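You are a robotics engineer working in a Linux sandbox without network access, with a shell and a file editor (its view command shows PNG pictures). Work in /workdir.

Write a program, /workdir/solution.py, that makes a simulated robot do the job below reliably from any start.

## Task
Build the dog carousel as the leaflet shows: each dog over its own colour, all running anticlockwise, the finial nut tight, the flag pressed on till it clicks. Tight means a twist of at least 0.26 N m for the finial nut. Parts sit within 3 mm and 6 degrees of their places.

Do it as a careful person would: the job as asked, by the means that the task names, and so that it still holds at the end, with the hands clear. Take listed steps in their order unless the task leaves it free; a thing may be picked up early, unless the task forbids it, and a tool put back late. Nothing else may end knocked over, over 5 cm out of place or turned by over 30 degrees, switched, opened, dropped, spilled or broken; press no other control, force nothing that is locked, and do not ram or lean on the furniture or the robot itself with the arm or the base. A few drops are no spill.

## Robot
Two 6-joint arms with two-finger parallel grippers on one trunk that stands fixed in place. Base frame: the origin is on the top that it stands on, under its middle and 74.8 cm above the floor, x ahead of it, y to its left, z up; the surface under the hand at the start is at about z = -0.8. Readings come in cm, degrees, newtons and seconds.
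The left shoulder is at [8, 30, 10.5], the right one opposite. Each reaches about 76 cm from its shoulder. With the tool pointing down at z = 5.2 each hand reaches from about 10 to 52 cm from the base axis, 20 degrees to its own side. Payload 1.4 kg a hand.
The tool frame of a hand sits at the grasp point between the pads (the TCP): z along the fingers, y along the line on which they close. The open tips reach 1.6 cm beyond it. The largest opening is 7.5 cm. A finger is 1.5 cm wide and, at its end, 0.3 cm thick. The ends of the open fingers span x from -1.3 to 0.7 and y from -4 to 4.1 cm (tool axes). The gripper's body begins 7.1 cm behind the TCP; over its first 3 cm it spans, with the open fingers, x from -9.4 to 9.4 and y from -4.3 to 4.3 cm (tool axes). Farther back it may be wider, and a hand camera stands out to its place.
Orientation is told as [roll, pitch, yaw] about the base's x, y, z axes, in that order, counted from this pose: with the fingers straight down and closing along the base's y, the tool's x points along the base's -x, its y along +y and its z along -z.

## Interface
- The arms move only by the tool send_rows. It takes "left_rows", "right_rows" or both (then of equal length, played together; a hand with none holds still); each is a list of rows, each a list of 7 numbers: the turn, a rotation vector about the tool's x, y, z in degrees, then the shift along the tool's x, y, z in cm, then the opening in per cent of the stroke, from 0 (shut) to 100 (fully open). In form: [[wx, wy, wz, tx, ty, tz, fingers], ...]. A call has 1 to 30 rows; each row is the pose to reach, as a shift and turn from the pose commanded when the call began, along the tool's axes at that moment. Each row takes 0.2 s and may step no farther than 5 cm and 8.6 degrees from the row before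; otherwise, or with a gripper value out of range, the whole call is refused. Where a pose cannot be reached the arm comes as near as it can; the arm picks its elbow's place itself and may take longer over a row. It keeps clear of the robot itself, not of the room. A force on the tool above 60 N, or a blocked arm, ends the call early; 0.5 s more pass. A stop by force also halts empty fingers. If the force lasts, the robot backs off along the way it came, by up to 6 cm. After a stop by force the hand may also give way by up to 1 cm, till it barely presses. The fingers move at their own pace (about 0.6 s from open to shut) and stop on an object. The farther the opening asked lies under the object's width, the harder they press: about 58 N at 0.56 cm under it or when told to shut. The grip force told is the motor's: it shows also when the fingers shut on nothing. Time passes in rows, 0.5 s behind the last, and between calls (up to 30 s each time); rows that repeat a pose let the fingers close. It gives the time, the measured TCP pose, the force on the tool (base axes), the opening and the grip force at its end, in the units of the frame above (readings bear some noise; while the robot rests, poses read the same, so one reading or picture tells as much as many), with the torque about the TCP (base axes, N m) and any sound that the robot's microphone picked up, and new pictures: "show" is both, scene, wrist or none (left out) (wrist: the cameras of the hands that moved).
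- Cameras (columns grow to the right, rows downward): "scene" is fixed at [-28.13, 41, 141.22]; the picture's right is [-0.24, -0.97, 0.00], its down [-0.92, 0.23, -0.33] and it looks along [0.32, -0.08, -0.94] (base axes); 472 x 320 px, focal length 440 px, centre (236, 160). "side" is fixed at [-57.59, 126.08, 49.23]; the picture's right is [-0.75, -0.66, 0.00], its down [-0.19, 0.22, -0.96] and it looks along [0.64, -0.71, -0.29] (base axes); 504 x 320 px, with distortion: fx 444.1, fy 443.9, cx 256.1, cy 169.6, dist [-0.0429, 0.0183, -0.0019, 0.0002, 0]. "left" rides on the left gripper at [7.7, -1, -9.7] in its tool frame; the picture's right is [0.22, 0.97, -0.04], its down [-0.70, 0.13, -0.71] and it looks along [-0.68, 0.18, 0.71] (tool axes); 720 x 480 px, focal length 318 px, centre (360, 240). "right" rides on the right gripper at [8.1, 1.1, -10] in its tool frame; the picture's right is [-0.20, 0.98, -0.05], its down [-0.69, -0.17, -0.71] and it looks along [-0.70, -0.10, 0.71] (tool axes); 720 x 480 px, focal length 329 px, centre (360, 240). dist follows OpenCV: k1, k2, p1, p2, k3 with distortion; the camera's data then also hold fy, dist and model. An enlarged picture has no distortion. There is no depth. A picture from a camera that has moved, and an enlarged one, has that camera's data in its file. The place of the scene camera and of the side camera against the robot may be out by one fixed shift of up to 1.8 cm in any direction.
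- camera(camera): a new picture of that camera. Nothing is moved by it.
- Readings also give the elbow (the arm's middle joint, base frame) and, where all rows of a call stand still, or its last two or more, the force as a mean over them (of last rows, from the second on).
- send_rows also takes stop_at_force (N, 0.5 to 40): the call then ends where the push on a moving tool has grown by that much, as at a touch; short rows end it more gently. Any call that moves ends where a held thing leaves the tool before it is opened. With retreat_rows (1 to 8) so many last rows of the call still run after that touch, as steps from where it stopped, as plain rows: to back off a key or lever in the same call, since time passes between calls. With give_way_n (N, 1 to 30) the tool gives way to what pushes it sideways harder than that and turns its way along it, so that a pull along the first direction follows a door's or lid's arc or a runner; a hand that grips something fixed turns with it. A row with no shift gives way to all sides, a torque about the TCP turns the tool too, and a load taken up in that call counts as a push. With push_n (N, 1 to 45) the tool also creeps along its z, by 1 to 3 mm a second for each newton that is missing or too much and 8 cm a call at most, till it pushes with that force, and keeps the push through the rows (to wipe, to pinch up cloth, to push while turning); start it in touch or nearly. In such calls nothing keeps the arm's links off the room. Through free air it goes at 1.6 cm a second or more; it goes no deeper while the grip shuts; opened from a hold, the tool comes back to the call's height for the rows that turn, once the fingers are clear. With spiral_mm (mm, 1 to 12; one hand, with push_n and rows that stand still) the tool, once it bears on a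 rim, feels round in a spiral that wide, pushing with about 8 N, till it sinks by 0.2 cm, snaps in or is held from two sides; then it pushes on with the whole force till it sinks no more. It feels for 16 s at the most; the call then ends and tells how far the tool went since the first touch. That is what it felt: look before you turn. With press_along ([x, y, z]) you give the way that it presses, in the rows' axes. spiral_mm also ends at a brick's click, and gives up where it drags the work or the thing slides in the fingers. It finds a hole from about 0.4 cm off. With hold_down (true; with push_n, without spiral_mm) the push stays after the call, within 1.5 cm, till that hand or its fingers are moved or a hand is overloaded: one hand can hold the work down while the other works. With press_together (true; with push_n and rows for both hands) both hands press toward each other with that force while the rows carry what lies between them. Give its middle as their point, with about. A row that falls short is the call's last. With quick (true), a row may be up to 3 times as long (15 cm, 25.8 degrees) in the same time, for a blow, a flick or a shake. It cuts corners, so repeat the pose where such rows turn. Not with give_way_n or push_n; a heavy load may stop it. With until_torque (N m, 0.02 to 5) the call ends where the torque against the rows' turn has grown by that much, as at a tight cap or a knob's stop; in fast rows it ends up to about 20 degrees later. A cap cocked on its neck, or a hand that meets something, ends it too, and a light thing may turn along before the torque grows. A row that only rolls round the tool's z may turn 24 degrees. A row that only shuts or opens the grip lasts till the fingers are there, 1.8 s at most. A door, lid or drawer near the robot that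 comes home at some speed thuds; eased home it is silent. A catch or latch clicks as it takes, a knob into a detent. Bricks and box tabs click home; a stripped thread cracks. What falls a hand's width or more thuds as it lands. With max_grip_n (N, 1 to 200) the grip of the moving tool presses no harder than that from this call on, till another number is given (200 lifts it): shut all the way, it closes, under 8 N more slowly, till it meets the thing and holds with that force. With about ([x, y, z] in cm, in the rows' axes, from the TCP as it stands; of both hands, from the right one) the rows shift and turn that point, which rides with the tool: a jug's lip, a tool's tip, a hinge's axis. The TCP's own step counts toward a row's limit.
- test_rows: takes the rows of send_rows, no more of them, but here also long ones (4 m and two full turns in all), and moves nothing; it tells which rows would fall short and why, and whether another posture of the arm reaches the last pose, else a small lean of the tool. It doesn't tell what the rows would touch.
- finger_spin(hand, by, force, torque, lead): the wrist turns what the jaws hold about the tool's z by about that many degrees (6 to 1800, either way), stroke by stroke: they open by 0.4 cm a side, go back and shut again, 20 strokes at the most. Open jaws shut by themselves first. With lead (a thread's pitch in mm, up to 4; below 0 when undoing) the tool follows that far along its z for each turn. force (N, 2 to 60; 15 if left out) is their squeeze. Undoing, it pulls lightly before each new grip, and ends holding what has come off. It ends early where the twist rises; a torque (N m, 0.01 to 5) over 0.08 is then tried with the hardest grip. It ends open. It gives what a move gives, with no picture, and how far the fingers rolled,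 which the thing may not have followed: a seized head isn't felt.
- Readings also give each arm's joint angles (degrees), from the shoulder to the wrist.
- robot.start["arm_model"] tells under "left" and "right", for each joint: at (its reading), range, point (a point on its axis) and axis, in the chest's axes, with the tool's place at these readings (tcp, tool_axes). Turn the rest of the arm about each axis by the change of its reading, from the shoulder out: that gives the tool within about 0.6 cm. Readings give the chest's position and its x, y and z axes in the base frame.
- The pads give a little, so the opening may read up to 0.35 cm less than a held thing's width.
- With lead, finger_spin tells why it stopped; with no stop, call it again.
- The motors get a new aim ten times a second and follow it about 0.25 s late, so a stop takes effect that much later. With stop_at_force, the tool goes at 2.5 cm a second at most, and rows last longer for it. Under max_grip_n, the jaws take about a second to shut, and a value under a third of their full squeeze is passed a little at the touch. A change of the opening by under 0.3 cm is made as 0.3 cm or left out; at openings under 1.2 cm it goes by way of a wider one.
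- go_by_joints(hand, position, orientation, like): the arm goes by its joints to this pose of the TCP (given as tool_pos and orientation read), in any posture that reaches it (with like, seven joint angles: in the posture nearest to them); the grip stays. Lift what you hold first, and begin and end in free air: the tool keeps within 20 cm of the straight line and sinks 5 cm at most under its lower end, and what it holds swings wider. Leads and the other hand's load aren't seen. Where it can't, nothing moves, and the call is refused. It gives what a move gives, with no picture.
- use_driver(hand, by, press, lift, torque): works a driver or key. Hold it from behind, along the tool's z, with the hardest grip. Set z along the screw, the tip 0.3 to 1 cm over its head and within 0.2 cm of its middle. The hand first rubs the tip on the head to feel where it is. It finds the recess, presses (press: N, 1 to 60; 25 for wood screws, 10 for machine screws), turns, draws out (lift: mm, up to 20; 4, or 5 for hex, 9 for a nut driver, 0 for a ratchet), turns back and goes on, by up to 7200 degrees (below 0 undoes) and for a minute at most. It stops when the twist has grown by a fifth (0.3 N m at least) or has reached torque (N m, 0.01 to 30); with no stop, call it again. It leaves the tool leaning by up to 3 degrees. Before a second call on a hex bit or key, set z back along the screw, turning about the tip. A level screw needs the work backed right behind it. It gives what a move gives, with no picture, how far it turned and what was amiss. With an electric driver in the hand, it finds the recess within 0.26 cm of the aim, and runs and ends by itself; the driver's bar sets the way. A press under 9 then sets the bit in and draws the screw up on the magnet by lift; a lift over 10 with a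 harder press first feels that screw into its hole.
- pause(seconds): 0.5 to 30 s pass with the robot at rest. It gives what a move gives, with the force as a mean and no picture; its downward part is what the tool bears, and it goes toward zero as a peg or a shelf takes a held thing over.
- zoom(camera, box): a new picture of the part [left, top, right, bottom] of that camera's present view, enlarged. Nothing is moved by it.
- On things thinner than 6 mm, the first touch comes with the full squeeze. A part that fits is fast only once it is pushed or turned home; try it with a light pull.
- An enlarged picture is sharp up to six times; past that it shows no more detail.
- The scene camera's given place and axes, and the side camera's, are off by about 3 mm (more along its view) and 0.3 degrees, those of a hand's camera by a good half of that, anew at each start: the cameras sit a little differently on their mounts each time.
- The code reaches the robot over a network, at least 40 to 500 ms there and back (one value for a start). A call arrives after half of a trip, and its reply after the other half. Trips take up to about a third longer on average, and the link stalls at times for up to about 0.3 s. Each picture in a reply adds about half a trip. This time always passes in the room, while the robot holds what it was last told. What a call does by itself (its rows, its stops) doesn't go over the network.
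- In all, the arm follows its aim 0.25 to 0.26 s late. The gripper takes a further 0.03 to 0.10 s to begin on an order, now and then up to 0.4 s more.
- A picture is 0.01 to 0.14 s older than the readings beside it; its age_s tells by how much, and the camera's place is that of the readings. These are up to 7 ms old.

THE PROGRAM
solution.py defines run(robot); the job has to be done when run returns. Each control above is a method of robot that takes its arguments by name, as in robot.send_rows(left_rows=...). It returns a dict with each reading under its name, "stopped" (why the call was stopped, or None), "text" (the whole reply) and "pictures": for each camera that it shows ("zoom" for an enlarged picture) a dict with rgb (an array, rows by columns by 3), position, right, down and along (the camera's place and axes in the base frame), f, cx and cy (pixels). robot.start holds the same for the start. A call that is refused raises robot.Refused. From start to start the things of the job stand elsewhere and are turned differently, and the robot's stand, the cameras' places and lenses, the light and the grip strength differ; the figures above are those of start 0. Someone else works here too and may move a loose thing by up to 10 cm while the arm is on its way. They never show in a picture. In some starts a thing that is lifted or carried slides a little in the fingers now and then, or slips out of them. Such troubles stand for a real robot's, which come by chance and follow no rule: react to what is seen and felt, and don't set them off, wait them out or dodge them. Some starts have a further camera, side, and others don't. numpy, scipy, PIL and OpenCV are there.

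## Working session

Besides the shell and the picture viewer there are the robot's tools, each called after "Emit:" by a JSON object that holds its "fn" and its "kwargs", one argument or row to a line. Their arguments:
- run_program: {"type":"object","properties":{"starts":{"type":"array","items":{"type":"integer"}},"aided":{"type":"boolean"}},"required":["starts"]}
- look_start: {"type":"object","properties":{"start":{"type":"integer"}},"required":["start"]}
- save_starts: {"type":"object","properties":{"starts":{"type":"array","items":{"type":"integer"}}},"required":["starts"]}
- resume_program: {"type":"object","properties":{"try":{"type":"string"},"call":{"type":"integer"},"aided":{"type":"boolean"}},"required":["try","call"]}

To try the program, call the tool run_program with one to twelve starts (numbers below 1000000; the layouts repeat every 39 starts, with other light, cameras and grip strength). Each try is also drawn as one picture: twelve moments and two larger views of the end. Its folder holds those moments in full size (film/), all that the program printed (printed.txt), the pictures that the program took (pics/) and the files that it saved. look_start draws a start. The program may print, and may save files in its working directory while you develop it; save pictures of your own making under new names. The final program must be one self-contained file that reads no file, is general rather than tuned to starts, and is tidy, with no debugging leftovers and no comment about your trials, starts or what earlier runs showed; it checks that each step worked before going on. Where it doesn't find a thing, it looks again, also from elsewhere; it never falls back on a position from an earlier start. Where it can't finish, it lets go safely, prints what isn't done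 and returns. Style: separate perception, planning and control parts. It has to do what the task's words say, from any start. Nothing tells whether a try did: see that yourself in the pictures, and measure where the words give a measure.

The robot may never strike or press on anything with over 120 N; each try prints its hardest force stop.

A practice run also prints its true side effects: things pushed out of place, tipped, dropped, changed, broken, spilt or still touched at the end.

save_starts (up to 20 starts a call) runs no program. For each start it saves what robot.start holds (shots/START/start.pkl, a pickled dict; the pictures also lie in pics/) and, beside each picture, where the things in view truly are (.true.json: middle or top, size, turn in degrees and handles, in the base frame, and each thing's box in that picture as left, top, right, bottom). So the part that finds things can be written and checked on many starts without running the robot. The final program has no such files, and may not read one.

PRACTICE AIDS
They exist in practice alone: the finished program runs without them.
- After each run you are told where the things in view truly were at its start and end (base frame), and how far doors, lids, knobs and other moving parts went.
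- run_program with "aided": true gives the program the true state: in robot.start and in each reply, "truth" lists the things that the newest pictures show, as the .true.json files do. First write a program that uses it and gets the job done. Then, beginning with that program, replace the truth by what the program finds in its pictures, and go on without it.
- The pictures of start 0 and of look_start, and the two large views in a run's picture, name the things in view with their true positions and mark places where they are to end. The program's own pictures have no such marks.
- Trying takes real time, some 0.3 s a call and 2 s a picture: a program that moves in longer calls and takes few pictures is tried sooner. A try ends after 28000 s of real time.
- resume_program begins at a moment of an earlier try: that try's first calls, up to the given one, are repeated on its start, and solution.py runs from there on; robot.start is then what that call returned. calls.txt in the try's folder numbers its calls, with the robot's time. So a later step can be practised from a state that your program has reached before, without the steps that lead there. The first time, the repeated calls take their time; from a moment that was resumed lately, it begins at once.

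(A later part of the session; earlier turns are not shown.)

```bash
cd /workdir && cat src/a_geom.py src/b_shapes.py
```

```text
"""Builds the dog carousel with two soft arms, guided by the scene and hand cameras."""
import collections
import contextlib
import functools
import itertools
import math
import re
from dataclasses import dataclass, field, replace

import cv2
import numpy as np
from scipy import ndimage, optimize
from scipy.spatial.transform import Rotation

# ======================================================================================
# Geometry (lengths in cm, angles in degrees, poses as 4 x 4 matrices in the base frame)
# ======================================================================================

UP = np.array([0.0, 0.0, 1.0])


def unit(v):
    v = np.asarray(v, float)
    return v / np.maximum(np.linalg.norm(v, axis=-1, keepdims=True), 1e-12)


def norm(v):
    return float(np.linalg.norm(v))


def wrap(angle):
    return (angle + 180.0) % 360.0 - 180.0


def bearing(v):
    return math.degrees(math.atan2(v[1], v[0]))


def heading(angle):
    return np.array([math.cos(math.radians(angle)), math.sin(math.radians(angle)), 0.0])


def angle_between(a, b):
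    return math.degrees(math.acos(np.clip(unit(a) @ unit(b), -1.0, 1.0)))


def turn(vector):
    """Rotation matrix of a rotation vector."""
    return cv2.Rodrigues(np.radians(np.asarray(vector, float)))[0]


def turn_vector(matrix):
    return Rotation.from_matrix(matrix).as_rotvec(degrees=True)


def pose(position=(0, 0, 0), rotation=None):
    out = np.eye(4)
    out[:3, 3] = position
    if rotation is not None:
        out[:3, :3] = rotation
    return out


def spin(angle):
    return pose(rotation=turn([0, 0, angle]))


def inverse(frame):
    return pose(-frame[:3, :3].T @ frame[:3, 3], frame[:3, :3].T)


def place(frame, points):
    return np.asarray(points, float) @ frame[:3, :3].T + frame[:3, 3]


def shifted(frame, offset):
    return pose(offset) @ frame


def turned_about(frame, point, vector):
    return pose(point, turn(vector)) @ pose(-np.asarray(point, float)) @ frame


def blend(a, b, share):
    rotation = a[:3, :3] @ turn(share * turn_vector(a[:3, :3].T @ b[:3, :3]))
    return pose(a[:3, 3] + share * (b[:3, 3] - a[:3, 3]), rotation)


def gap(a, b):
    """Distance and angle between two poses."""
    return norm(a[:3, 3] - b[:3, 3]), norm(turn_vector(a[:3, :3].T @ b[:3, :3]))


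def swing_onto(a, b):
    """The rotation vector that takes one direction to another by the shortest way."""
    return unit(np.cross(a, b)) * angle_between(a, b)


def levelled(frame, z):
    return pose([*frame[:2, 3], z], turn(swing_onto(frame[:3, 2], UP)) @ frame[:3, :3])


def twist(a, b):
    """Turn and shift that lead from pose b to pose a."""
    return np.concatenate([turn_vector(a[:3, :3] @ b[:3, :3].T), a[:3, 3] - b[:3, 3]])


class Kinematics:
    """Closed-form model of one arm. Joints: swing, shoulder, elbow, wrist pitch, wrist tilt, roll."""

    SHOULDER_OUT, SHOULDER_UP = 2.0, 10.5
    UPPER, FORE, FORE_BEND = 26.4, 25.224, 13.76
    WRIST, HAND, CRANK = 7.4, 16.63, 4.4
    STIFFNESS = np.array([80.0, 80.0, 80.0, 10.0, 10.0, 10.0])  # N m per radian

    def __init__(self, model):
        self.base = np.array([model["point"][0][0], model["point"][0][1], 0.0])
        self.offsets = np.zeros(6)
        self.sense = np.sign(model["axis"][0][2])
        self.limits = np.delete(np.array(model["range"], float), 2, axis=0)

    def chain(self, joints):
        """Tool poses, and the shoulder, elbow and two wrist points, for rows of joint angles."""
        q = np.radians(np.atleast_2d(joints) + self.offsets)
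        swing = self.sense * q[:, 0]
        zero = np.zeros(len(q))
        out = np.stack([np.cos(swing), np.sin(swing), zero], 1)
        side = np.stack([-np.sin(swing), np.cos(swing), zero], 1)

        def pitched(angle):
            return np.sin(angle)[:, None] * out + np.cos(angle)[:, None] * UP

        shoulder = self.base + self.SHOULDER_OUT * out + self.SHOULDER_UP * UP
        elbow = shoulder + self.UPPER * pitched(q[:, 1])
        wrist = elbow + self.FORE * pitched(q[:, 1] + q[:, 2] - math.radians(self.FORE_BEND))
        pitch = q[:, 1] + q[:, 2] + q[:, 3]
        ahead, back = pitched(pitch), pitched(pitch + math.pi / 2)
        centre = wrist + self.WRIST * ahead
        tilt = (-self.sense * (q[:, 4] - math.pi / 2))[:, None]
        z = np.cos(tilt) * ahead + np.sin(tilt) * side
        across = np.cos(tilt) * side - np.sin(tilt) * ahead
        roll = (self.sense * q[:, 5])[:, None]
        x = np.cos(roll) * back + np.sin(roll) * across
        y = np.cos(roll) * across - np.sin(roll) * back
        tool = np.zeros((len(q), 4, 4))
        tool[:, :3, 0], tool[:, :3, 1], tool[:, :3, 2] = x, y, z
        tool[:, :3, 3] = centre + self.HAND * z + self.CRANK * x
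        tool[:, 3, 3] = 1.0
        return tool, np.stack([shoulder, elbow, wrist, centre], 1)

    def forward(self, joints):
        return self.chain(joints)[0][0]

    def solve(self, tools):
        """Joint angles for tool poses, and how far (degrees) they stay inside the joint limits."""
        tools = np.asarray(tools).reshape(-1, 4, 4)
        x, z = tools[:, :3, 0], tools[:, :3, 2]
        centre = tools[:, :3, 3] - self.HAND * z - self.CRANK * x - self.base
        swing = np.arctan2(centre[:, 1], centre[:, 0])
        zero = np.zeros(len(tools))
        out = np.stack([np.cos(swing), np.sin(swing), zero], 1)
        side = np.stack([-np.sin(swing), np.cos(swing), zero], 1)
        tilt = np.arcsin(np.clip((z * side).sum(1), -1, 1))
        pitch = math.pi - np.arctan2((z * out).sum(1), -z[:, 2])
        back = np.cos(pitch)[:, None] * out - np.sin(pitch)[:, None] * UP
        roll = np.arctan2((x * np.cross(z, back)).sum(1), (x * back).sum(1))
        far = np.hypot(centre[:, 0], centre[:, 1]) - self.SHOULDER_OUT - self.WRIST * np.sin(pitch)
        high = centre[:, 2] - self.SHOULDER_UP - self.WRIST * np.cos(pitch)
        cosine = (far ** 2 + high ** 2 - self.UPPER ** 2 - self.FORE ** 2) / (2 * self.UPPER * self.FORE)
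        bend = np.arccos(np.clip(cosine, -1, 1))
        shoulder = np.arctan2(far, high) - np.arctan2(self.FORE * np.sin(bend),
                                                      self.UPPER + self.FORE * np.cos(bend))
        elbow = bend + math.radians(self.FORE_BEND)
        joints = np.degrees(np.stack([self.sense * swing, shoulder, elbow, pitch - shoulder - elbow,
                                      math.pi / 2 - self.sense * tilt, self.sense * roll], 1)) - self.offsets
        return joints, np.where(cosine > 0.995, -1.0, self.margin(joints))

    def margin(self, joints):
        return np.minimum(joints - self.limits[:, 0], self.limits[:, 1] - joints).min(-1)

    def joints(self, tool):
        return self.solve(tool)[0][0]

    def lead(self, joints, point, force):
        """By how much the joints' aims must lead them for a point on the tool to press with a force."""
        here, *there = (self.chain(joints + step)[0][:, :3] @ [*point, 1] for step in np.eye(7, 6, -1) / 100)
        return np.degrees(np.degrees(((there - here) * force).sum(-1)).T / self.STIFFNESS)


# ======================================================================================
# Perception: what the parts look like (sizes at scale 1; the kit's own scale is measured)
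# ======================================================================================

DOGS = ("red", "orange", "yellow", "green", "blue", "purple")
PAINTS = {  # hue, its tolerance, saturation
    "red": (2, 14, 0.67), "orange": (23, 13, 0.73), "yellow": (49, 13, 0.73), "green": (131, 28, 0.43),
    "blue": (-138, 20, 0.62), "purple": (-96, 20, 0.5), "gold": (43, 14, 0.6), "teal": (-175, 22, 0.55),
    "pink": (-19, 22, 0.39), "wood": (36, 16, 0.38), "wine": (-5, 22, 0.6), "cream": (48, 0, 0.15),
    "white": (0, 0, 0.05), "steel": (0, 0, 0.05), "dark": (0, 0, 0), "stripes": (0, 0, 0),
    "gilt": (43, 14, 0.6),
}
PAINT = {name: index for index, name in enumerate(PAINTS)}
NOTHING = -1

DECK_RADIUS, DECK_TOP, RING, SPOT, SOCKET = 7.5, 2.17, 5.7, 1.2, 0.36
MAST_RADIUS, STUD_RADIUS, STUD_BOTTOM, MAST_TOP, BORE = 0.4, 0.29, 18.2, 19.3, 0.43
FOOT_RADIUS, FOOT_HEIGHT = 2.49, 0.95
COLUMN_RADIUS, COLUMN_HEIGHT = 1.7, 9.57
POLE_RADIUS, POLE_LENGTH, POLE_SEAT, BEAD_RADIUS, BEAD_BOTTOM, BEAD_TOP = 0.35, 11.8, 0.5, 0.59, 3.0, 3.95
RACK_PITCH, RACK_HALF, RACK_TOP = 3.8, (5.2, 3.3), 2.0
CEILING_RADIUS, CEILING_SEAT, CEILING_TOP, KNOB_RADIUS, KNOB_TOP = 7.5, 1.0, 1.5, 1.48, 3.19
ROOF_RADIUS, HUB_RADIUS, HUB_BOTTOM, HUB_TOP = 6.97, 1.29, 3.4, 4.92
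NUT_RADIUS, NUT_SIDE, NUT_SHOULDER, PEG_RADIUS, NUT_TOP = 1.38, 1.37, 1.68, 0.29, 2.6
CAP_RADIUS, CAP_HEIGHT, STAFF_RADIUS, FLAG_TOP = 0.79, 1.3, 0.13, 4.2
PENNANT = [(0.12, 2.8), (2.4, 3.45), (0.12, 4.1)]
DOG_HALF, DOG_BELLY, DOG_BACK, DOG_HOLE = 0.6, 0.85, 2.03, 0.37
DOG_OUTLINE = [(-1.77, 0), (-1.1, 0), (-1.1, 0.15), (-1.2, 0.33), (-1.14, 0.78), (-1.05, 0.85), (0.89, 0.85),
               (1.02, 0), (1.67, 0), (1.67, 0.15), (1.49, 0.32), (1.4, 1.0), (1.55, 1.2), (1.6, 1.45), (1.55, 1.72),
               (1.75, 2.08), (1.94, 2.16), (2.37, 2.07), (2.55, 2.15), (2.61, 2.33), (2.52, 2.53), (2.17, 2.65),
               (1.92, 2.92), (1.62, 3.0), (1.32, 2.9), (1.09, 2.62), (0.79, 2.04), (-1.23, 2.02), (-1.58, 1.9),
               (-1.83, 2.1), (-2.03, 2.62), (-2.15, 2.67), (-2.27, 2.55), (-2.06, 1.95), (-1.76, 1.6),
               (-1.76, 1.3), (-1.63, 1.03)]


class Lathe:
    """A turned surface: (radius, height, paint of the band that starts here), outside on the right."""

    def __init__(self, profile):
        self.r, self.z = (np.array([p[k] for p in profile], float) for k in (0, 1))
        self.paint = np.array([PAINT[p[2]] for p in profile[:-1]])
        self.middle = UP * (self.z.min() + self.z.max()) / 2
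        self.bound = np.hypot(self.r, self.z - self.middle[2]).max() + 0.01

    def hit(self, eye, rays):
        """Distance along each ray to the surface, and the paint there."""
        r0, z0, dr, dz = self.r[:-1], self.z[:-1], np.diff(self.r), np.diff(self.z)
        flat = dz == 0
        slope = dr / np.where(flat, 1.0, dz)
        x, y, z = (rays[:, k, None] for k in range(3))
        at_eye = r0 + slope * (eye[2] - z0)
        a = x * x + y * y - (slope * z) ** 2
        b = eye[0] * x + eye[1] * y - at_eye * slope * z
        c = eye[0] ** 2 + eye[1] ** 2 - at_eye ** 2
        with np.errstate(invalid="ignore", divide="ignore"):
            t = (z0 - eye[2]) / z
            share = (np.hypot(eye[0] + t * x, eye[1] + t * y) - r0) / dr
            best = np.where(flat & (share >= 0) & (share <= 1) & (t > 0), t, np.inf)
            root = np.sqrt(b * b - a * c)
            for t in ((-b - root) / a, (-b + root) / a):
                share = (eye[2] + t * z - z0) / dz
                best = np.where(~flat & (share >= 0) & (share <= 1) & (t > 0) & (t < best), t, best)
        return best.min(1), self.paint[best.argmin(1)]

    def edges(self, eye, step):
        """Points and tangents on the rims and on the outline seen from eye."""
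        points, tangents = [], []
        for r, z in zip(self.r, self.z):
            if r > 0:
                a = np.linspace(0, 2 * math.pi, max(int(2 * math.pi * r / step), 6), endpoint=False) + z
                points.append(np.stack([r * np.cos(a), r * np.sin(a), 0 * a + z], 1))
                tangents.append(np.stack([-np.sin(a), np.cos(a), 0 * a], 1))
        away, towards = math.hypot(eye[0], eye[1]), math.atan2(eye[1], eye[0])
        for r, z, dr, dz in zip(self.r, self.z, np.diff(self.r), np.diff(self.z)):
            cosine = (r + dr / dz * (eye[2] - z)) / max(away, 1e-6) if dz > 0 else 2.0
            count = int(round(math.hypot(dr, dz) / step + 0.3))
            if abs(cosine) < 1 and count:
                share = (np.arange(count)[:, None] + 0.5) / count
                for a in (towards - math.acos(cosine), towards + math.acos(cosine)):
                    along = np.array([dr * math.cos(a), dr * math.sin(a), dz])
                    points.append([r * math.cos(a), r * math.sin(a), z] + share * along)
                    tangents.append(unit(along) + 0 * share)
        return np.vstack(points), np.vstack(tangents)


class Plate:
    """A flat figure in the x-z plane, thick along y."""

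    GRID = 60.0

    def __init__(self, outline, half, paint):
        self.outline, self.half, self.paint = np.array(outline, float), half, PAINT[paint]
        self.corner = self.outline.min(0) - 0.1
        self.middle = np.insert((self.outline.min(0) + self.outline.max(0)) / 2, 1, 0.0)
        self.bound = norm([*np.ptp(self.outline, axis=0) / 2, half]) + 0.01
        cells = (self.outline - self.corner) * self.GRID
        self.inside = np.zeros(tuple((cells.max(0) + 6).astype(int)[::-1]), np.uint8)
        cv2.fillPoly(self.inside, [np.round(cells - 0.5).astype(np.int32)], 1)

    def hit(self, eye, rays):
        low = np.array([self.corner[0], -self.half, self.corner[1]])
        high = np.array([self.outline[:, 0].max(), self.half, self.outline[:, 1].max()])
        safe = np.where(np.abs(rays) < 1e-9, 1e-9, rays)
        first, last = (low - eye) / safe, (high - eye) / safe
        enter, leave = np.minimum(first, last).max(1), np.maximum(first, last).min(1)
        depth = np.full(len(rays), np.inf)
        through = np.flatnonzero((enter < leave) & (enter > 0))
        t = enter[through, None] + (leave - enter)[through, None] * np.linspace(0, 1, 40)
        x, z = (((eye[k] + t * rays[through, k, None] - low[k]) * self.GRID).astype(int) for k in (0, 2))
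        depth[through] = np.where(self.inside[z, x] > 0, t, np.inf).min(1)
        return depth, np.full(len(rays), self.paint)

    def edges(self, eye, step):
        closed = np.vstack([self.outline, self.outline[:1]])
        sides = np.diff(closed, axis=0)
        run = np.concatenate([[0], np.cumsum(np.linalg.norm(sides, axis=1))])
        at = np.arange(step / 2, run[-1], step)
        flat = np.stack([np.interp(at, run, closed[:, 0]), 0 * at, np.interp(at, run, closed[:, 1])], 1)
        along = np.insert(unit(sides)[np.searchsorted(run, at) - 1], 1, 0.0, axis=1)
        points, tangents = [flat + [0, self.half, 0], flat - [0, self.half, 0]], [along, along]
        sight = self.outline - eye[[0, 2]]
        facing = sides[:, 0] * sight[:, 1] - sides[:, 1] * sight[:, 0] > 0
        count = int(2 * self.half / step + 0.5)
        for x, z in self.outline[facing != np.roll(facing, 1)] if count else []:
            points.append([[x, self.half * ((2 * k + 1) / count - 1), z] for k in range(count)])
            tangents.append([[0, 1, 0]] * count)
        return np.vstack(points), np.vstack(tangents)


def banded(radius, heights, paints):
    return [(radius, z, paint) for z, paint in zip(heights, itertools.cycle(paints))]


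def make_shapes():
    """For each kind of part, its surfaces and their offsets in the part's own frame."""
    bands = [z + k for z in np.arange(4.58, 11.0, 1.2) for k in (0, 0.48)]
    bodies = {
        "deck": [(DECK_RADIUS, 0, "wine"), (DECK_RADIUS, DECK_TOP, "cream"), (0, DECK_TOP)],
        "mast": [(MAST_RADIUS, DECK_TOP, "wood"), (MAST_RADIUS, STUD_BOTTOM - 0.1, "wood"),
                 (STUD_RADIUS, STUD_BOTTOM, "steel"), (STUD_RADIUS, MAST_TOP - 0.1, "steel"),
                 (0.2, MAST_TOP, "steel"), (0, MAST_TOP)],
        "foot": [(BORE, 0, "gold"), (FOOT_RADIUS, 0, "gold"), (FOOT_RADIUS, FOOT_HEIGHT, "gilt"),
                 (0.52, FOOT_HEIGHT, "gold"), (BORE, FOOT_HEIGHT - 0.1, "gold"), (BORE, 0)],
        "column": [(0, 0, "teal")] + banded(COLUMN_RADIUS, [0, 0.55, 1.1, 8.45, 9.0], ("teal", "gold"))
        + [(COLUMN_RADIUS, COLUMN_HEIGHT, "teal"), (BORE, COLUMN_HEIGHT, "dark"), (0, COLUMN_HEIGHT)],
        "pole": [(0, 0, "white"), (0.2, 0, "white"), (POLE_RADIUS, 0.25, "white"), (POLE_RADIUS, 1.98, "gold"),
                 (POLE_RADIUS, 2.46, "white"), (POLE_RADIUS, BEAD_BOTTOM, "gold"),
                 (BEAD_RADIUS, BEAD_BOTTOM + 0.3, "gold"), (BEAD_RADIUS, BEAD_TOP, "gold"),
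                 (POLE_RADIUS, BEAD_TOP, "white")] + banded(POLE_RADIUS, bands, ("gold", "white"))
        + [(POLE_RADIUS, POLE_LENGTH - 0.25, "white"), (0.2, POLE_LENGTH, "white"), (0, POLE_LENGTH)],
        "ceiling": [(0, 0, "pink"), (CEILING_RADIUS, 0, "pink"), (CEILING_RADIUS, CEILING_TOP, "pink"),
                    (KNOB_RADIUS, CEILING_TOP, "gold"), (KNOB_RADIUS, KNOB_TOP, "gilt"), (BORE, KNOB_TOP, "dark"),
                    (0, KNOB_TOP)],
        "roof": [(0, 0, "stripes"), (ROOF_RADIUS, 0, "stripes"), (ROOF_RADIUS, 0.15, "stripes"),
                 (HUB_RADIUS, HUB_BOTTOM, "gold"), (HUB_RADIUS, HUB_TOP, "gilt"), (BORE, HUB_TOP, "dark"),
                 (0, HUB_TOP)],
        "nut": [(0, 0, "gold"), (NUT_RADIUS, 0, "gold"), (NUT_RADIUS, NUT_SIDE, "gilt"),
                (PEG_RADIUS, NUT_SHOULDER, "gold"), (PEG_RADIUS, NUT_TOP - 0.15, "gold"), (0.18, NUT_TOP, "gold"),
                (0, NUT_TOP)],
        "flag": [(0, 0, "blue"), (CAP_RADIUS, 0, "blue"), (CAP_RADIUS, CAP_HEIGHT, "blue"),
                 (STAFF_RADIUS, CAP_HEIGHT, "gold"), (STAFF_RADIUS, FLAG_TOP, "gold"), (0, FLAG_TOP)],
    }
    origin = np.zeros(3)
    shapes = {kind: [(Lathe(profile), origin)] for kind, profile in bodies.items()}
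    shapes["deck"] += shapes.pop("mast")
    shapes["flag"].append((Plate(PENNANT, 0.02, "blue"), origin))
    long, wide = RACK_HALF
    shapes["rack"] = [(Plate([(-long, 0), (long, 0), (long, RACK_TOP), (-long, RACK_TOP)], wide, "wood"), origin)]
    hole = Plate([(x * DOG_HOLE, DOG_BACK + z) for x, z in ((-1, -0.04), (1, -0.04), (1, 0.03), (-1, 0.03))],
                 DOG_HOLE, "dark")
    for k, colour in enumerate(DOGS):
        spot = Lathe([(SPOT, 0.01, colour), (SOCKET, 0.01, "dark"), (0, 0.01)])
        shapes["deck"].append((spot, RING * heading(60 * k) + DECK_TOP * UP))
        shapes[colour] = [(Plate(DOG_OUTLINE, DOG_HALF, colour), origin), (hole, origin)]
    return shapes


SHAPES = make_shapes()
MAIN_PAINT = {"foot": "gold", "column": "teal", "pole": "white", "ceiling": "pink", "roof": "red", "nut": "gold",
              "flag": "blue", **{colour: colour for colour in DOGS}}
RACK_HOLES = np.array([[x * RACK_PITCH, y * RACK_PITCH, POLE_SEAT] for x in (-1, 0, 1) for y in (-0.5, 0.5)])


@functools.cache
def outline_points(kind, step=0.5):
    return np.vstack([surface.edges(1e3 * UP, step)[0] + offset for surface, offset in SHAPES[kind]])


def middle_of(kind):
    return UP * 0.4 * FLAG_TOP if kind == "flag" else SHAPES[kind][0][0].middle


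@functools.cache
def rests(kind):
    """The poses in which a part can lie, its middle over the origin; the usual ones come first."""
    upright = (0, 0, -1)
    downs = {"column": [upright, (1, 0, 0)], "pole": [(1, 0, 0.033)], "nut": [upright, (1, 0, 0), (0.76, 0, 0.65)],
             "flag": [(0.34, 0.94, 0), (0.34, -0.94, 0), upright],
             **dict.fromkeys(DOGS, [upright, (0, 1, 0), (0, -1, 0), (-0.087, 0, 1)])}
    out = []
    for down in unit(downs.get(kind, [upright])):
        axis = np.cross(down, -UP)
        frame = pose(rotation=turn(unit(axis) * angle_between(down, -UP))) @ pose(-middle_of(kind))
        out.append(shifted(frame, -UP * place(frame, outline_points(kind, 0.1))[:, 2].min()))
    return out


def scaled(frame, scale):
    return pose(frame[:3, 3] * scale, frame[:3, :3])


def is_round(kind, frame):
    """Whether a part looks the same however it is turned on the table."""
    return kind not in DOGS + ("flag", "deck", "rack") and abs(frame[2, 2]) > 0.95
```

```bash
cd /workdir && cat src/d_space.py src/e_world.py
```

```text
# ======================================================================================
# Planning: free space
# ======================================================================================

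STROKE = 7.5
FINGER_END = 1.6
ARM_GAP = 4.0
POINTING_DOWN = np.diag([-1.0, 1.0, -1.0])


class Block:
    """An obstacle: a box with half sizes, or a cylinder about its z axis."""

    def __init__(self, frame, half, cylinder=False):
        self.frame, self.half = frame, np.asarray(half, float)
        self.corner = self.half[0] if cylinder else 0.0
        self.extent = np.abs(frame[:3, :3]) @ self.half

    @classmethod
    def post(cls, frame, radius, bottom, top):
        return cls(frame @ pose([0, 0, (bottom + top) / 2]), [radius, radius, (top - bottom) / 2], True)

    def distance(self, points):
        p = np.abs((points - self.frame[:3, 3]) @ self.frame[:3, :3]) - self.half
        x, y, z = p[..., 0] + self.corner, p[..., 1] + self.corner, p[..., 2]
        flat = np.hypot(np.maximum(x, 0), np.maximum(y, 0)) + np.minimum(np.maximum(x, y), 0) - self.corner
        return np.hypot(np.maximum(flat, 0), np.maximum(z, 0)) + np.minimum(np.maximum(flat, z), 0)

    def spheres(self):
        """Rows of x, y, z and radius along its outside."""
        radius = self.half.min()
        inner, step = self.half - radius, max(1.4 * radius, 0.8)
        x, y, z = (np.linspace(-h, h, int(math.ceil(2 * h / step)) + 1) for h in inner)
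        flat = itertools.product(x, y)
        if self.corner:
            flat = [inner[0] * heading(a)[:2] for a in np.linspace(0, 360, int(4 * inner[0]) + 1, endpoint=False)]
        return np.insert(place(self.frame, [[*p, h] for p in flat for h in z]), 3, radius, axis=1)


@functools.cache
def solids(kind, scale):
    """Blocks that stand in for a part, in its own frame."""
    cone = [(np.interp(z + 0.15, [0, HUB_BOTTOM], [ROOF_RADIUS, HUB_RADIUS]), z, z + 0.5) for z in np.arange(0, 3, 0.5)]
    posts = {
        "deck": [(DECK_RADIUS, 0, DECK_TOP), (MAST_RADIUS, DECK_TOP, MAST_TOP)],
        "foot": [(FOOT_RADIUS, 0, FOOT_HEIGHT)],
        "column": [(COLUMN_RADIUS, 0, COLUMN_HEIGHT)],
        "pole": [(POLE_RADIUS, 0, POLE_LENGTH), (BEAD_RADIUS, BEAD_BOTTOM, BEAD_TOP)],
        "ceiling": [(CEILING_RADIUS, 0, CEILING_TOP), (KNOB_RADIUS, CEILING_TOP, KNOB_TOP)],
        "roof": cone + [(HUB_RADIUS, 3, HUB_TOP)],
        "nut": [(NUT_RADIUS, 0, NUT_SIDE), (PEG_RADIUS, NUT_SIDE, NUT_TOP)],
        "flag": [(CAP_RADIUS, 0, CAP_HEIGHT), (STAFF_RADIUS, CAP_HEIGHT, FLAG_TOP)],
    }
    boxes = {
        "rack": [((0, 0, RACK_TOP / 2), (*RACK_HALF, RACK_TOP / 2))],
        "flag": [((1.2, 0, 3.45), (1.1, 0.1, 0.35))],
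        **dict.fromkeys(DOGS, [((-0.05, 0, 1.02), (1.7, DOG_HALF, 1.02)), ((1.8, 0, 2.5), (0.8, DOG_HALF, 0.5)),
                               ((-2.0, 0, 2.25), (0.27, DOG_HALF, 0.42))]),
    }
    return ([Block.post(np.eye(4), *(scale * np.array(post))) for post in posts.get(kind, [])]
            + [Block(pose(scale * np.array(middle)), scale * np.array(half)) for middle, half in boxes.get(kind, [])])


def blocks_of(kind, frame, scale):
    return [Block(frame @ block.frame, block.half, block.corner > 0) for block in solids(kind, scale)]


def spheres_of(kind, frame, scale):
    return np.vstack([block.spheres() for block in blocks_of(kind, frame, scale)])


class Clutter:
    """Unknown low things on the table, from a mask of what is not bare in a plan view."""

    def __init__(self, plan, mask, table):
        self.plan = plan
        self.apart = ndimage.distance_transform_edt(~mask) * plan.cell
        self.top = table + np.minimum(2.5 + 2 * plan.cell * ndimage.distance_transform_edt(mask), 8.0)
        self.extent = np.array([*(np.array(mask.shape) * plan.cell / 2), 4.0])
        self.frame = pose(np.append(plan.low, table) + self.extent)

    def distance(self, points):
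        cells = np.clip(((points[..., :2] - self.plan.low) / self.plan.cell + 0.5).astype(int), 0,
                        np.array(self.plan.shape) - 1)
        x, y = cells[..., 0], cells[..., 1]
        return np.hypot(self.apart[x, y], np.maximum(points[..., 2] - self.top[x, y], 0))


def finger_section(z):
    """Back edge, front edge (tool x) and thickness of a finger at a place along the tool's z."""
    back = np.interp(z, [-5.8, -4.6, -4.2, -3.3, FINGER_END], [-9.1, -9.1, -7.2, -5.2, -0.75])
    front = np.interp(z, [-5.8, FINGER_END], [0.9, 0.5])
    thickness = np.interp(z, [-5.0, -4.0, -2.0, 0.0, FINGER_END], [2.9, 2.1, 1.1, 0.5, 0.28])
    return back, front, thickness


def hand_spheres(camera):
    """Rows of x, y, z, radius and side (which finger it rides on) that fill the hand."""
    rows = []
    z = FINGER_END - 0.15
    while z > -5.0:
        back, front, thickness = finger_section(z)
        radius = thickness / 2
        step = max(0.5, 1.3 * radius)
        for x in np.linspace(back + radius, front - radius, int((front - back - thickness) / step) + 2):
            rows += [[x, side * radius, z, radius, side] for side in (-1, 1)]
        z -= step
    rows += [[x, side * 2.1, -5.3, 0.8, side] for x in np.linspace(-8.4, 0.2, 7) for side in (-1, 1)]
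    rows += [[x, y, -6.7, 1.15, 0] for x in np.linspace(-8.4, -0.2, 6) for y in np.linspace(-3.2, 3.2, 5)]
    rows += [[-4.4, 0, z, 3.0, 0] for z in (-9.5, -12, -14.5, -17)] + [[-7.8, 0, -8.8, 1.8, 0]]
    eye = np.asarray(camera) + 0.8 * unit(camera)
    rows += [[*p, 0.55, 0] for p in np.linspace([-1.2, 0, -11.3], eye, 10)[:-1]] + [[*eye, 1.7, 0]]
    return np.array(rows, float)


class Body:
    """Spheres that cover one arm, grown a little with their distance from the tool point."""

    def __init__(self, kinematics, camera):
        self.kinematics = kinematics
        self.hand = hand_spheres(camera)
        growth = 0.03 * np.maximum(np.linalg.norm(self.hand[:, :3], axis=1) - 2.0, 0.0)
        self.hand[:, 3] += growth
        self.hand[:, 1] += growth * self.hand[:, 4]

    def spheres(self, joints, width, load=None):
        """Centres (poses x spheres x 3) and radii; load holds rows of x, y, z, radius in the tool."""
        tools, points = self.kinematics.chain(joints)
        local = self.hand[:, :4].copy()
        local[:, 1] += self.hand[:, 4] * width / 2
        if load is not None:
            local = np.vstack([local, load])
        centres = [local[:, :3] @ tools[:, :3, :3].transpose(0, 2, 1) + tools[:, None, :3, 3]]
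        shoulder, elbow, wrist, middle = points.transpose(1, 0, 2)
        motor = np.cross(unit(middle - wrist), unit(np.cross(UP, shoulder - self.kinematics.base)))
        links = [(middle + 5.5 * motor, 4.2), (wrist, 4.8), ((wrist + middle) / 2, 4.5), (elbow, 6.0)]
        links += [(elbow + s * (wrist - elbow), 4.0) for s in (0.2, 0.35, 0.5, 0.65, 0.8)]
        links += [(shoulder + s * (elbow - shoulder), 4.2) for s in (0.55, 0.7, 0.85)]
        centres.append(np.stack([c for c, _ in links], 1))
        return np.concatenate(centres, 1), np.concatenate([local[:, 3], [r for _, r in links]])

    def root(self, joints):
        """Rows of x, y, z and radius that cover the stand and the upper arm."""
        shoulder, elbow = self.kinematics.chain(joints)[1][0, :2]
        return np.insert([shoulder - 5 * UP, *np.linspace(shoulder, elbow, 7)], 3, [5.5, 5.5] + [4.2] * 6, axis=1)

    def balls(self, joints, width, margin=0.0):
        """The spheres of one posture as rows of x, y, z and radius."""
        (centres,), radii = self.spheres(joints, width)
        return np.column_stack([centres, radii + margin])

    def blocks(self, joints):
        """The arm as an obstacle to the other one."""
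        balls = np.vstack([self.balls(joints, 0.0)[-13:], self.root(joints)[2:4]]) + [0, 0, 0, ARM_GAP]
        hand = Block(self.kinematics.forward(joints) @ pose([-4.3, 0, -8]), np.array([5.2, 5.5, 9.6]) + ARM_GAP)
        return [Block.post(pose(centre), radius, -radius, radius) for *centre, radius in balls] + [hand]


class Space:
    """Clearances and paths of one arm, with a given opening and load, among obstacles."""

    def __init__(self, body, blocks, floor, width, load=None):
        self.body, self.blocks, self.floor, self.width, self.load = body, blocks, floor, width, load
        self.kinematics = body.kinematics

    def gaps(self, joints, cap):
        """For each posture, the distances from the floor, from the arm itself and from each obstacle."""
        joints = np.atleast_2d(joints)
        centres, radii = self.body.spheres(joints, self.width, self.load)
        low, high = (centres - radii[:, None]).min(1), (centres + radii[:, None]).max(1)
        out = np.full((len(joints), len(self.blocks) + 2), cap)
        out[:, 0], out[:, 1] = low[:, 2] - self.floor, self._from_itself(joints, centres[:, :-12], radii[:-12])
        for column, block in enumerate(self.blocks, 2):
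            middle = block.frame[:3, 3]
            near = np.flatnonzero((np.maximum(low - middle, middle - high) - block.extent).max(1) < cap)
            if len(near):
                out[near, column] = (block.distance(centres[near]) - radii).min(1)
        return np.minimum(out, cap)

    def clearance(self, joints, cap=4.0):
        return self.gaps(joints, cap).min(1)

    def _from_itself(self, joints, centres, radii):
        """How well the hand keeps off the upper arm, and the wrist off the axis about which the arm swings."""
        points = self.kinematics.chain(joints)[1] - self.kinematics.base
        offset, along = centres - self.kinematics.base - points[:, :1], unit(points[:, 1:2] - points[:, :1])
        reach = np.clip((offset * along).sum(-1, keepdims=True), 0.0, self.kinematics.UPPER)
        ahead = (points[:, 3, :2] * unit(points[:, 0, :2])).sum(1)
        return np.minimum((np.linalg.norm(offset - reach * along, axis=-1) - radii).min(1), ahead) - 4.5

    def tool_clearance(self, tools, cap=4.0):
        """Clearance of tool poses; poses out of reach get a large negative value."""
        joints, margin = self.kinematics.solve(tools)
        out = np.full(len(joints), -9.0)
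        if (margin > 0).any():
            out[margin > 0] = self.clearance(joints[margin > 0], cap)
        return out

    def path(self, start, goal, wanted=2.0, tries=600):
        """Joint waypoints from start to goal, or None. Near its ends it may be as near to each thing as they are."""
        ends = np.array([start, goal])
        tight = self.gaps(ends, wanted + 0.15) - 0.15

        def free(a, b):
            steps = np.linspace(a, b, int(np.abs(b - a).max() / 1.5) + 2)
            away = np.abs(steps[:, None] - ends).max(-1, keepdims=True)
            need = np.minimum((tight + 0.12 * np.maximum(away - 3.0, 0.0)).min(1), wanted)
            return bool((self.gaps(steps, wanted + 0.1) >= need).all())

        if free(start, goal):
            return [start, goal]
        for lift in (10, 20, 35, 50):
            for first, second in ((1, 1), (0, 1), (1, 0)):
                route = [start, self._raised(start, lift * first), self._raised(goal, lift * second), goal]
                if all(free(a, b) for a, b in zip(route, route[1:])):
                    return self._shortened(route, free)
        route = self._grown(start, goal, free, tries)
        return self._shortened(route, free) if route else None

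    def _raised(self, joints, lift):
        limits = self.kinematics.limits
        return np.clip(joints + lift * np.array([0, -0.7, 0.0, 0.3, 0, 0]), limits[:, 0] + 3, limits[:, 1] - 3)

    def _grown(self, start, goal, free, tries):
        random = np.random.default_rng(0)
        low = np.minimum(np.minimum(start, goal), [min(start[0], goal[0]) - 25, -50, 40, -10, 45, -100])
        high = np.maximum(np.maximum(start, goal), [max(start[0], goal[0]) + 25, 30, 140, 86, 135, 100])
        low, high = np.maximum(low, self.kinematics.limits[:, 0]), np.minimum(high, self.kinematics.limits[:, 1])
        trees = [[[start]], [[goal]]]
        for attempt in range(tries):
            own, other = trees[attempt % 2], trees[1 - attempt % 2]
            target = random.uniform(low, high)
            branch = min(own, key=lambda b: norm(b[-1] - target))
            step = target - branch[-1]
            new = branch[-1] + step * min(1.0, random.uniform(8, 50) / norm(step))
            if not free(branch[-1], new):
                continue
            own.append(branch + [new])
            mate = min(other, key=lambda b: norm(b[-1] - new))
            if free(new, mate[-1]):
                route = own[-1] + mate[::-1]
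                return route[::-1] if attempt % 2 else route
        return None

    @staticmethod
    def _shortened(route, free):
        out, at = [route[0]], 0
        while at < len(route) - 1:
            at = next(k for k in range(len(route) - 1, at, -1) if k == at + 1 or free(route[at], route[k]))
            out.append(route[at])
        return out


# ======================================================================================
# Planning: what is known about the work
# ======================================================================================

POLE_FOOT = DECK_TOP - 1.5
CEILING_LEVEL = DECK_TOP + FOOT_HEIGHT + COLUMN_HEIGHT - CEILING_SEAT
NUT_LEVEL = CEILING_LEVEL + CEILING_TOP + HUB_TOP
LEVELS = {  # height over the deck's underside when seated, and when just meeting its pin or hole
    "foot": (DECK_TOP, MAST_TOP), "column": (DECK_TOP + FOOT_HEIGHT, MAST_TOP), "pole": (POLE_FOOT, DECK_TOP),
    "ceiling": (CEILING_LEVEL, MAST_TOP), "roof": (CEILING_LEVEL + CEILING_TOP, MAST_TOP),
    "nut": (NUT_LEVEL, MAST_TOP), "flag": (NUT_LEVEL + NUT_SHOULDER, NUT_LEVEL + NUT_TOP),
    **dict.fromkeys(DOGS, (POLE_FOOT + BEAD_TOP - DOG_BELLY, POLE_FOOT + POLE_LENGTH - DOG_BELLY)),
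}
ORDER = ("foot", "column", *["pole"] * 6, "blue", "green", "yellow", "orange", "red", "purple",
         "ceiling", "roof", "nut", "flag")


@dataclass(eq=False)
class Part:
    """A thing of the kit. frame is relative to parent (deck, rack, arm or nothing), and None while unknown."""
    kind: str
    frame: np.ndarray = None
    parent: object = None
    socket: int = None  # of a pole: where on the deck it goes
    sure: bool = False  # a hand camera has seen it where it is
    done: bool = False
    last: np.ndarray = None  # where it was before it went missing
    mistaken: list = field(default_factory=list)  # places of things that were wrongly taken for it
    failures: list = field(default_factory=list)  # arms and tool poses with which it did not work out

    @property
    def name(self):
        return self.kind + " dog" * (self.kind in DOGS)

    def known(self):
        return self.frame is not None and (not isinstance(self.parent, Part) or self.parent.known())

    def holder(self):
        return self.parent.holder() if isinstance(self.parent, Part) else self.parent

    def where(self):
        return self.frame if self.parent is None else self.parent.where() @ self.frame

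    def put(self, frame, parent=None):
        self.frame, self.parent = frame if parent is None else inverse(parent.where()) @ frame, parent

    def lose(self):
        if self.sure or self.parent:
            self.last = self.where()
        else:
            self.mistaken.append(self.where())
        self.frame, self.parent, self.sure, self.done = None, None, False, False


class World:
    def __init__(self, table):
        self.table, self.scale = table, 0.97
        self.deck, self.rack = Part("deck"), Part("rack")
        self.parts = [Part(kind) for kind in ORDER]
        for hole, pole in zip(RACK_HOLES, self.all("pole")):
            pole.frame, pole.parent, pole.sure = pose(hole * self.scale), self.rack, True
        self.fixtures, self.clutter, self.area = [], [], None
        self.unsettled = False  # something has been moved since the last survey

    def all(self, *kinds):
        return [part for part in [self.deck, self.rack] + self.parts if part.kind in kinds or not kinds]

    def on(self, parent):
        return [part for part in self.all() if part.parent is parent]

    def things(self, without=None):
        """Everything with a known place that no hand holds."""
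        return [part for part in self.all() if part.known() and part.holder() is None
                and (without is None or without not in (part, part.parent))]

    def resize(self, scale):
        for pole in self.on(self.rack):
            pole.frame = scaled(pole.frame, scale / self.scale)
        self.scale = scale

    def built(self, kind=None):
        return [part for part in self.on(self.deck) if kind in (None, part.kind)]

    def blocks(self, without=None):
        return self.fixtures + [block for part in self.things(without)
                                for block in blocks_of(part.kind, part.where(), self.scale)]

    def outline(self, *parts):
        """Some 25 points along the edges of each part."""
        return np.vstack([place(part.where(), points[::len(points) // 25 + 1] * self.scale)
                          for part, points in ((part, outline_points(part.kind)) for part in parts)])

    def carrier(self, kind):
        """What a part goes onto: a dog's pole, the flag's nut, or else the deck."""
        pins = self.built("nut") if kind == "flag" else [pole for pole in self.built("pole") if DOGS[pole.socket] == kind]
        return pins[0] if pins else self.deck

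    def seat(self, part):
        """Where a part belongs; dogs look anticlockwise."""
        raised = sum(self.height(nut) for nut in self.built("nut")) if part.kind == "flag" else 0.0
        frame = pose(UP * (LEVELS[part.kind][0] * self.scale + raised))
        socket = DOGS.index(part.kind) if part.kind in DOGS else part.socket
        if socket is not None:
            frame = spin(60 * socket) @ pose([RING * self.scale, 0, 0]) @ spin(90) @ frame
        return self.deck.where() @ frame

    def height(self, part):
        """How far a part is above its seat."""
        return part.where()[2, 3] - self.seat(part)[2, 3]

    def skew(self, part):
        """By how much a part is turned from its seat, anticlockwise."""
        return wrap(bearing(part.where()[:3, 0]) - bearing(self.seat(part)[:3, 0]))

    def mount(self, part, height=0.0):
        """Takes a part to be on its pin or in its hole, turned as it is now."""
        part.put(shifted(self.seat(part), height * UP) @ spin(self.skew(part)), self.deck)

    def stroke(self, kind):
        """How far a part goes down from meeting its pin or hole to its seat."""
        return (LEVELS[kind][1] - LEVELS[kind][0]) * self.scale
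```

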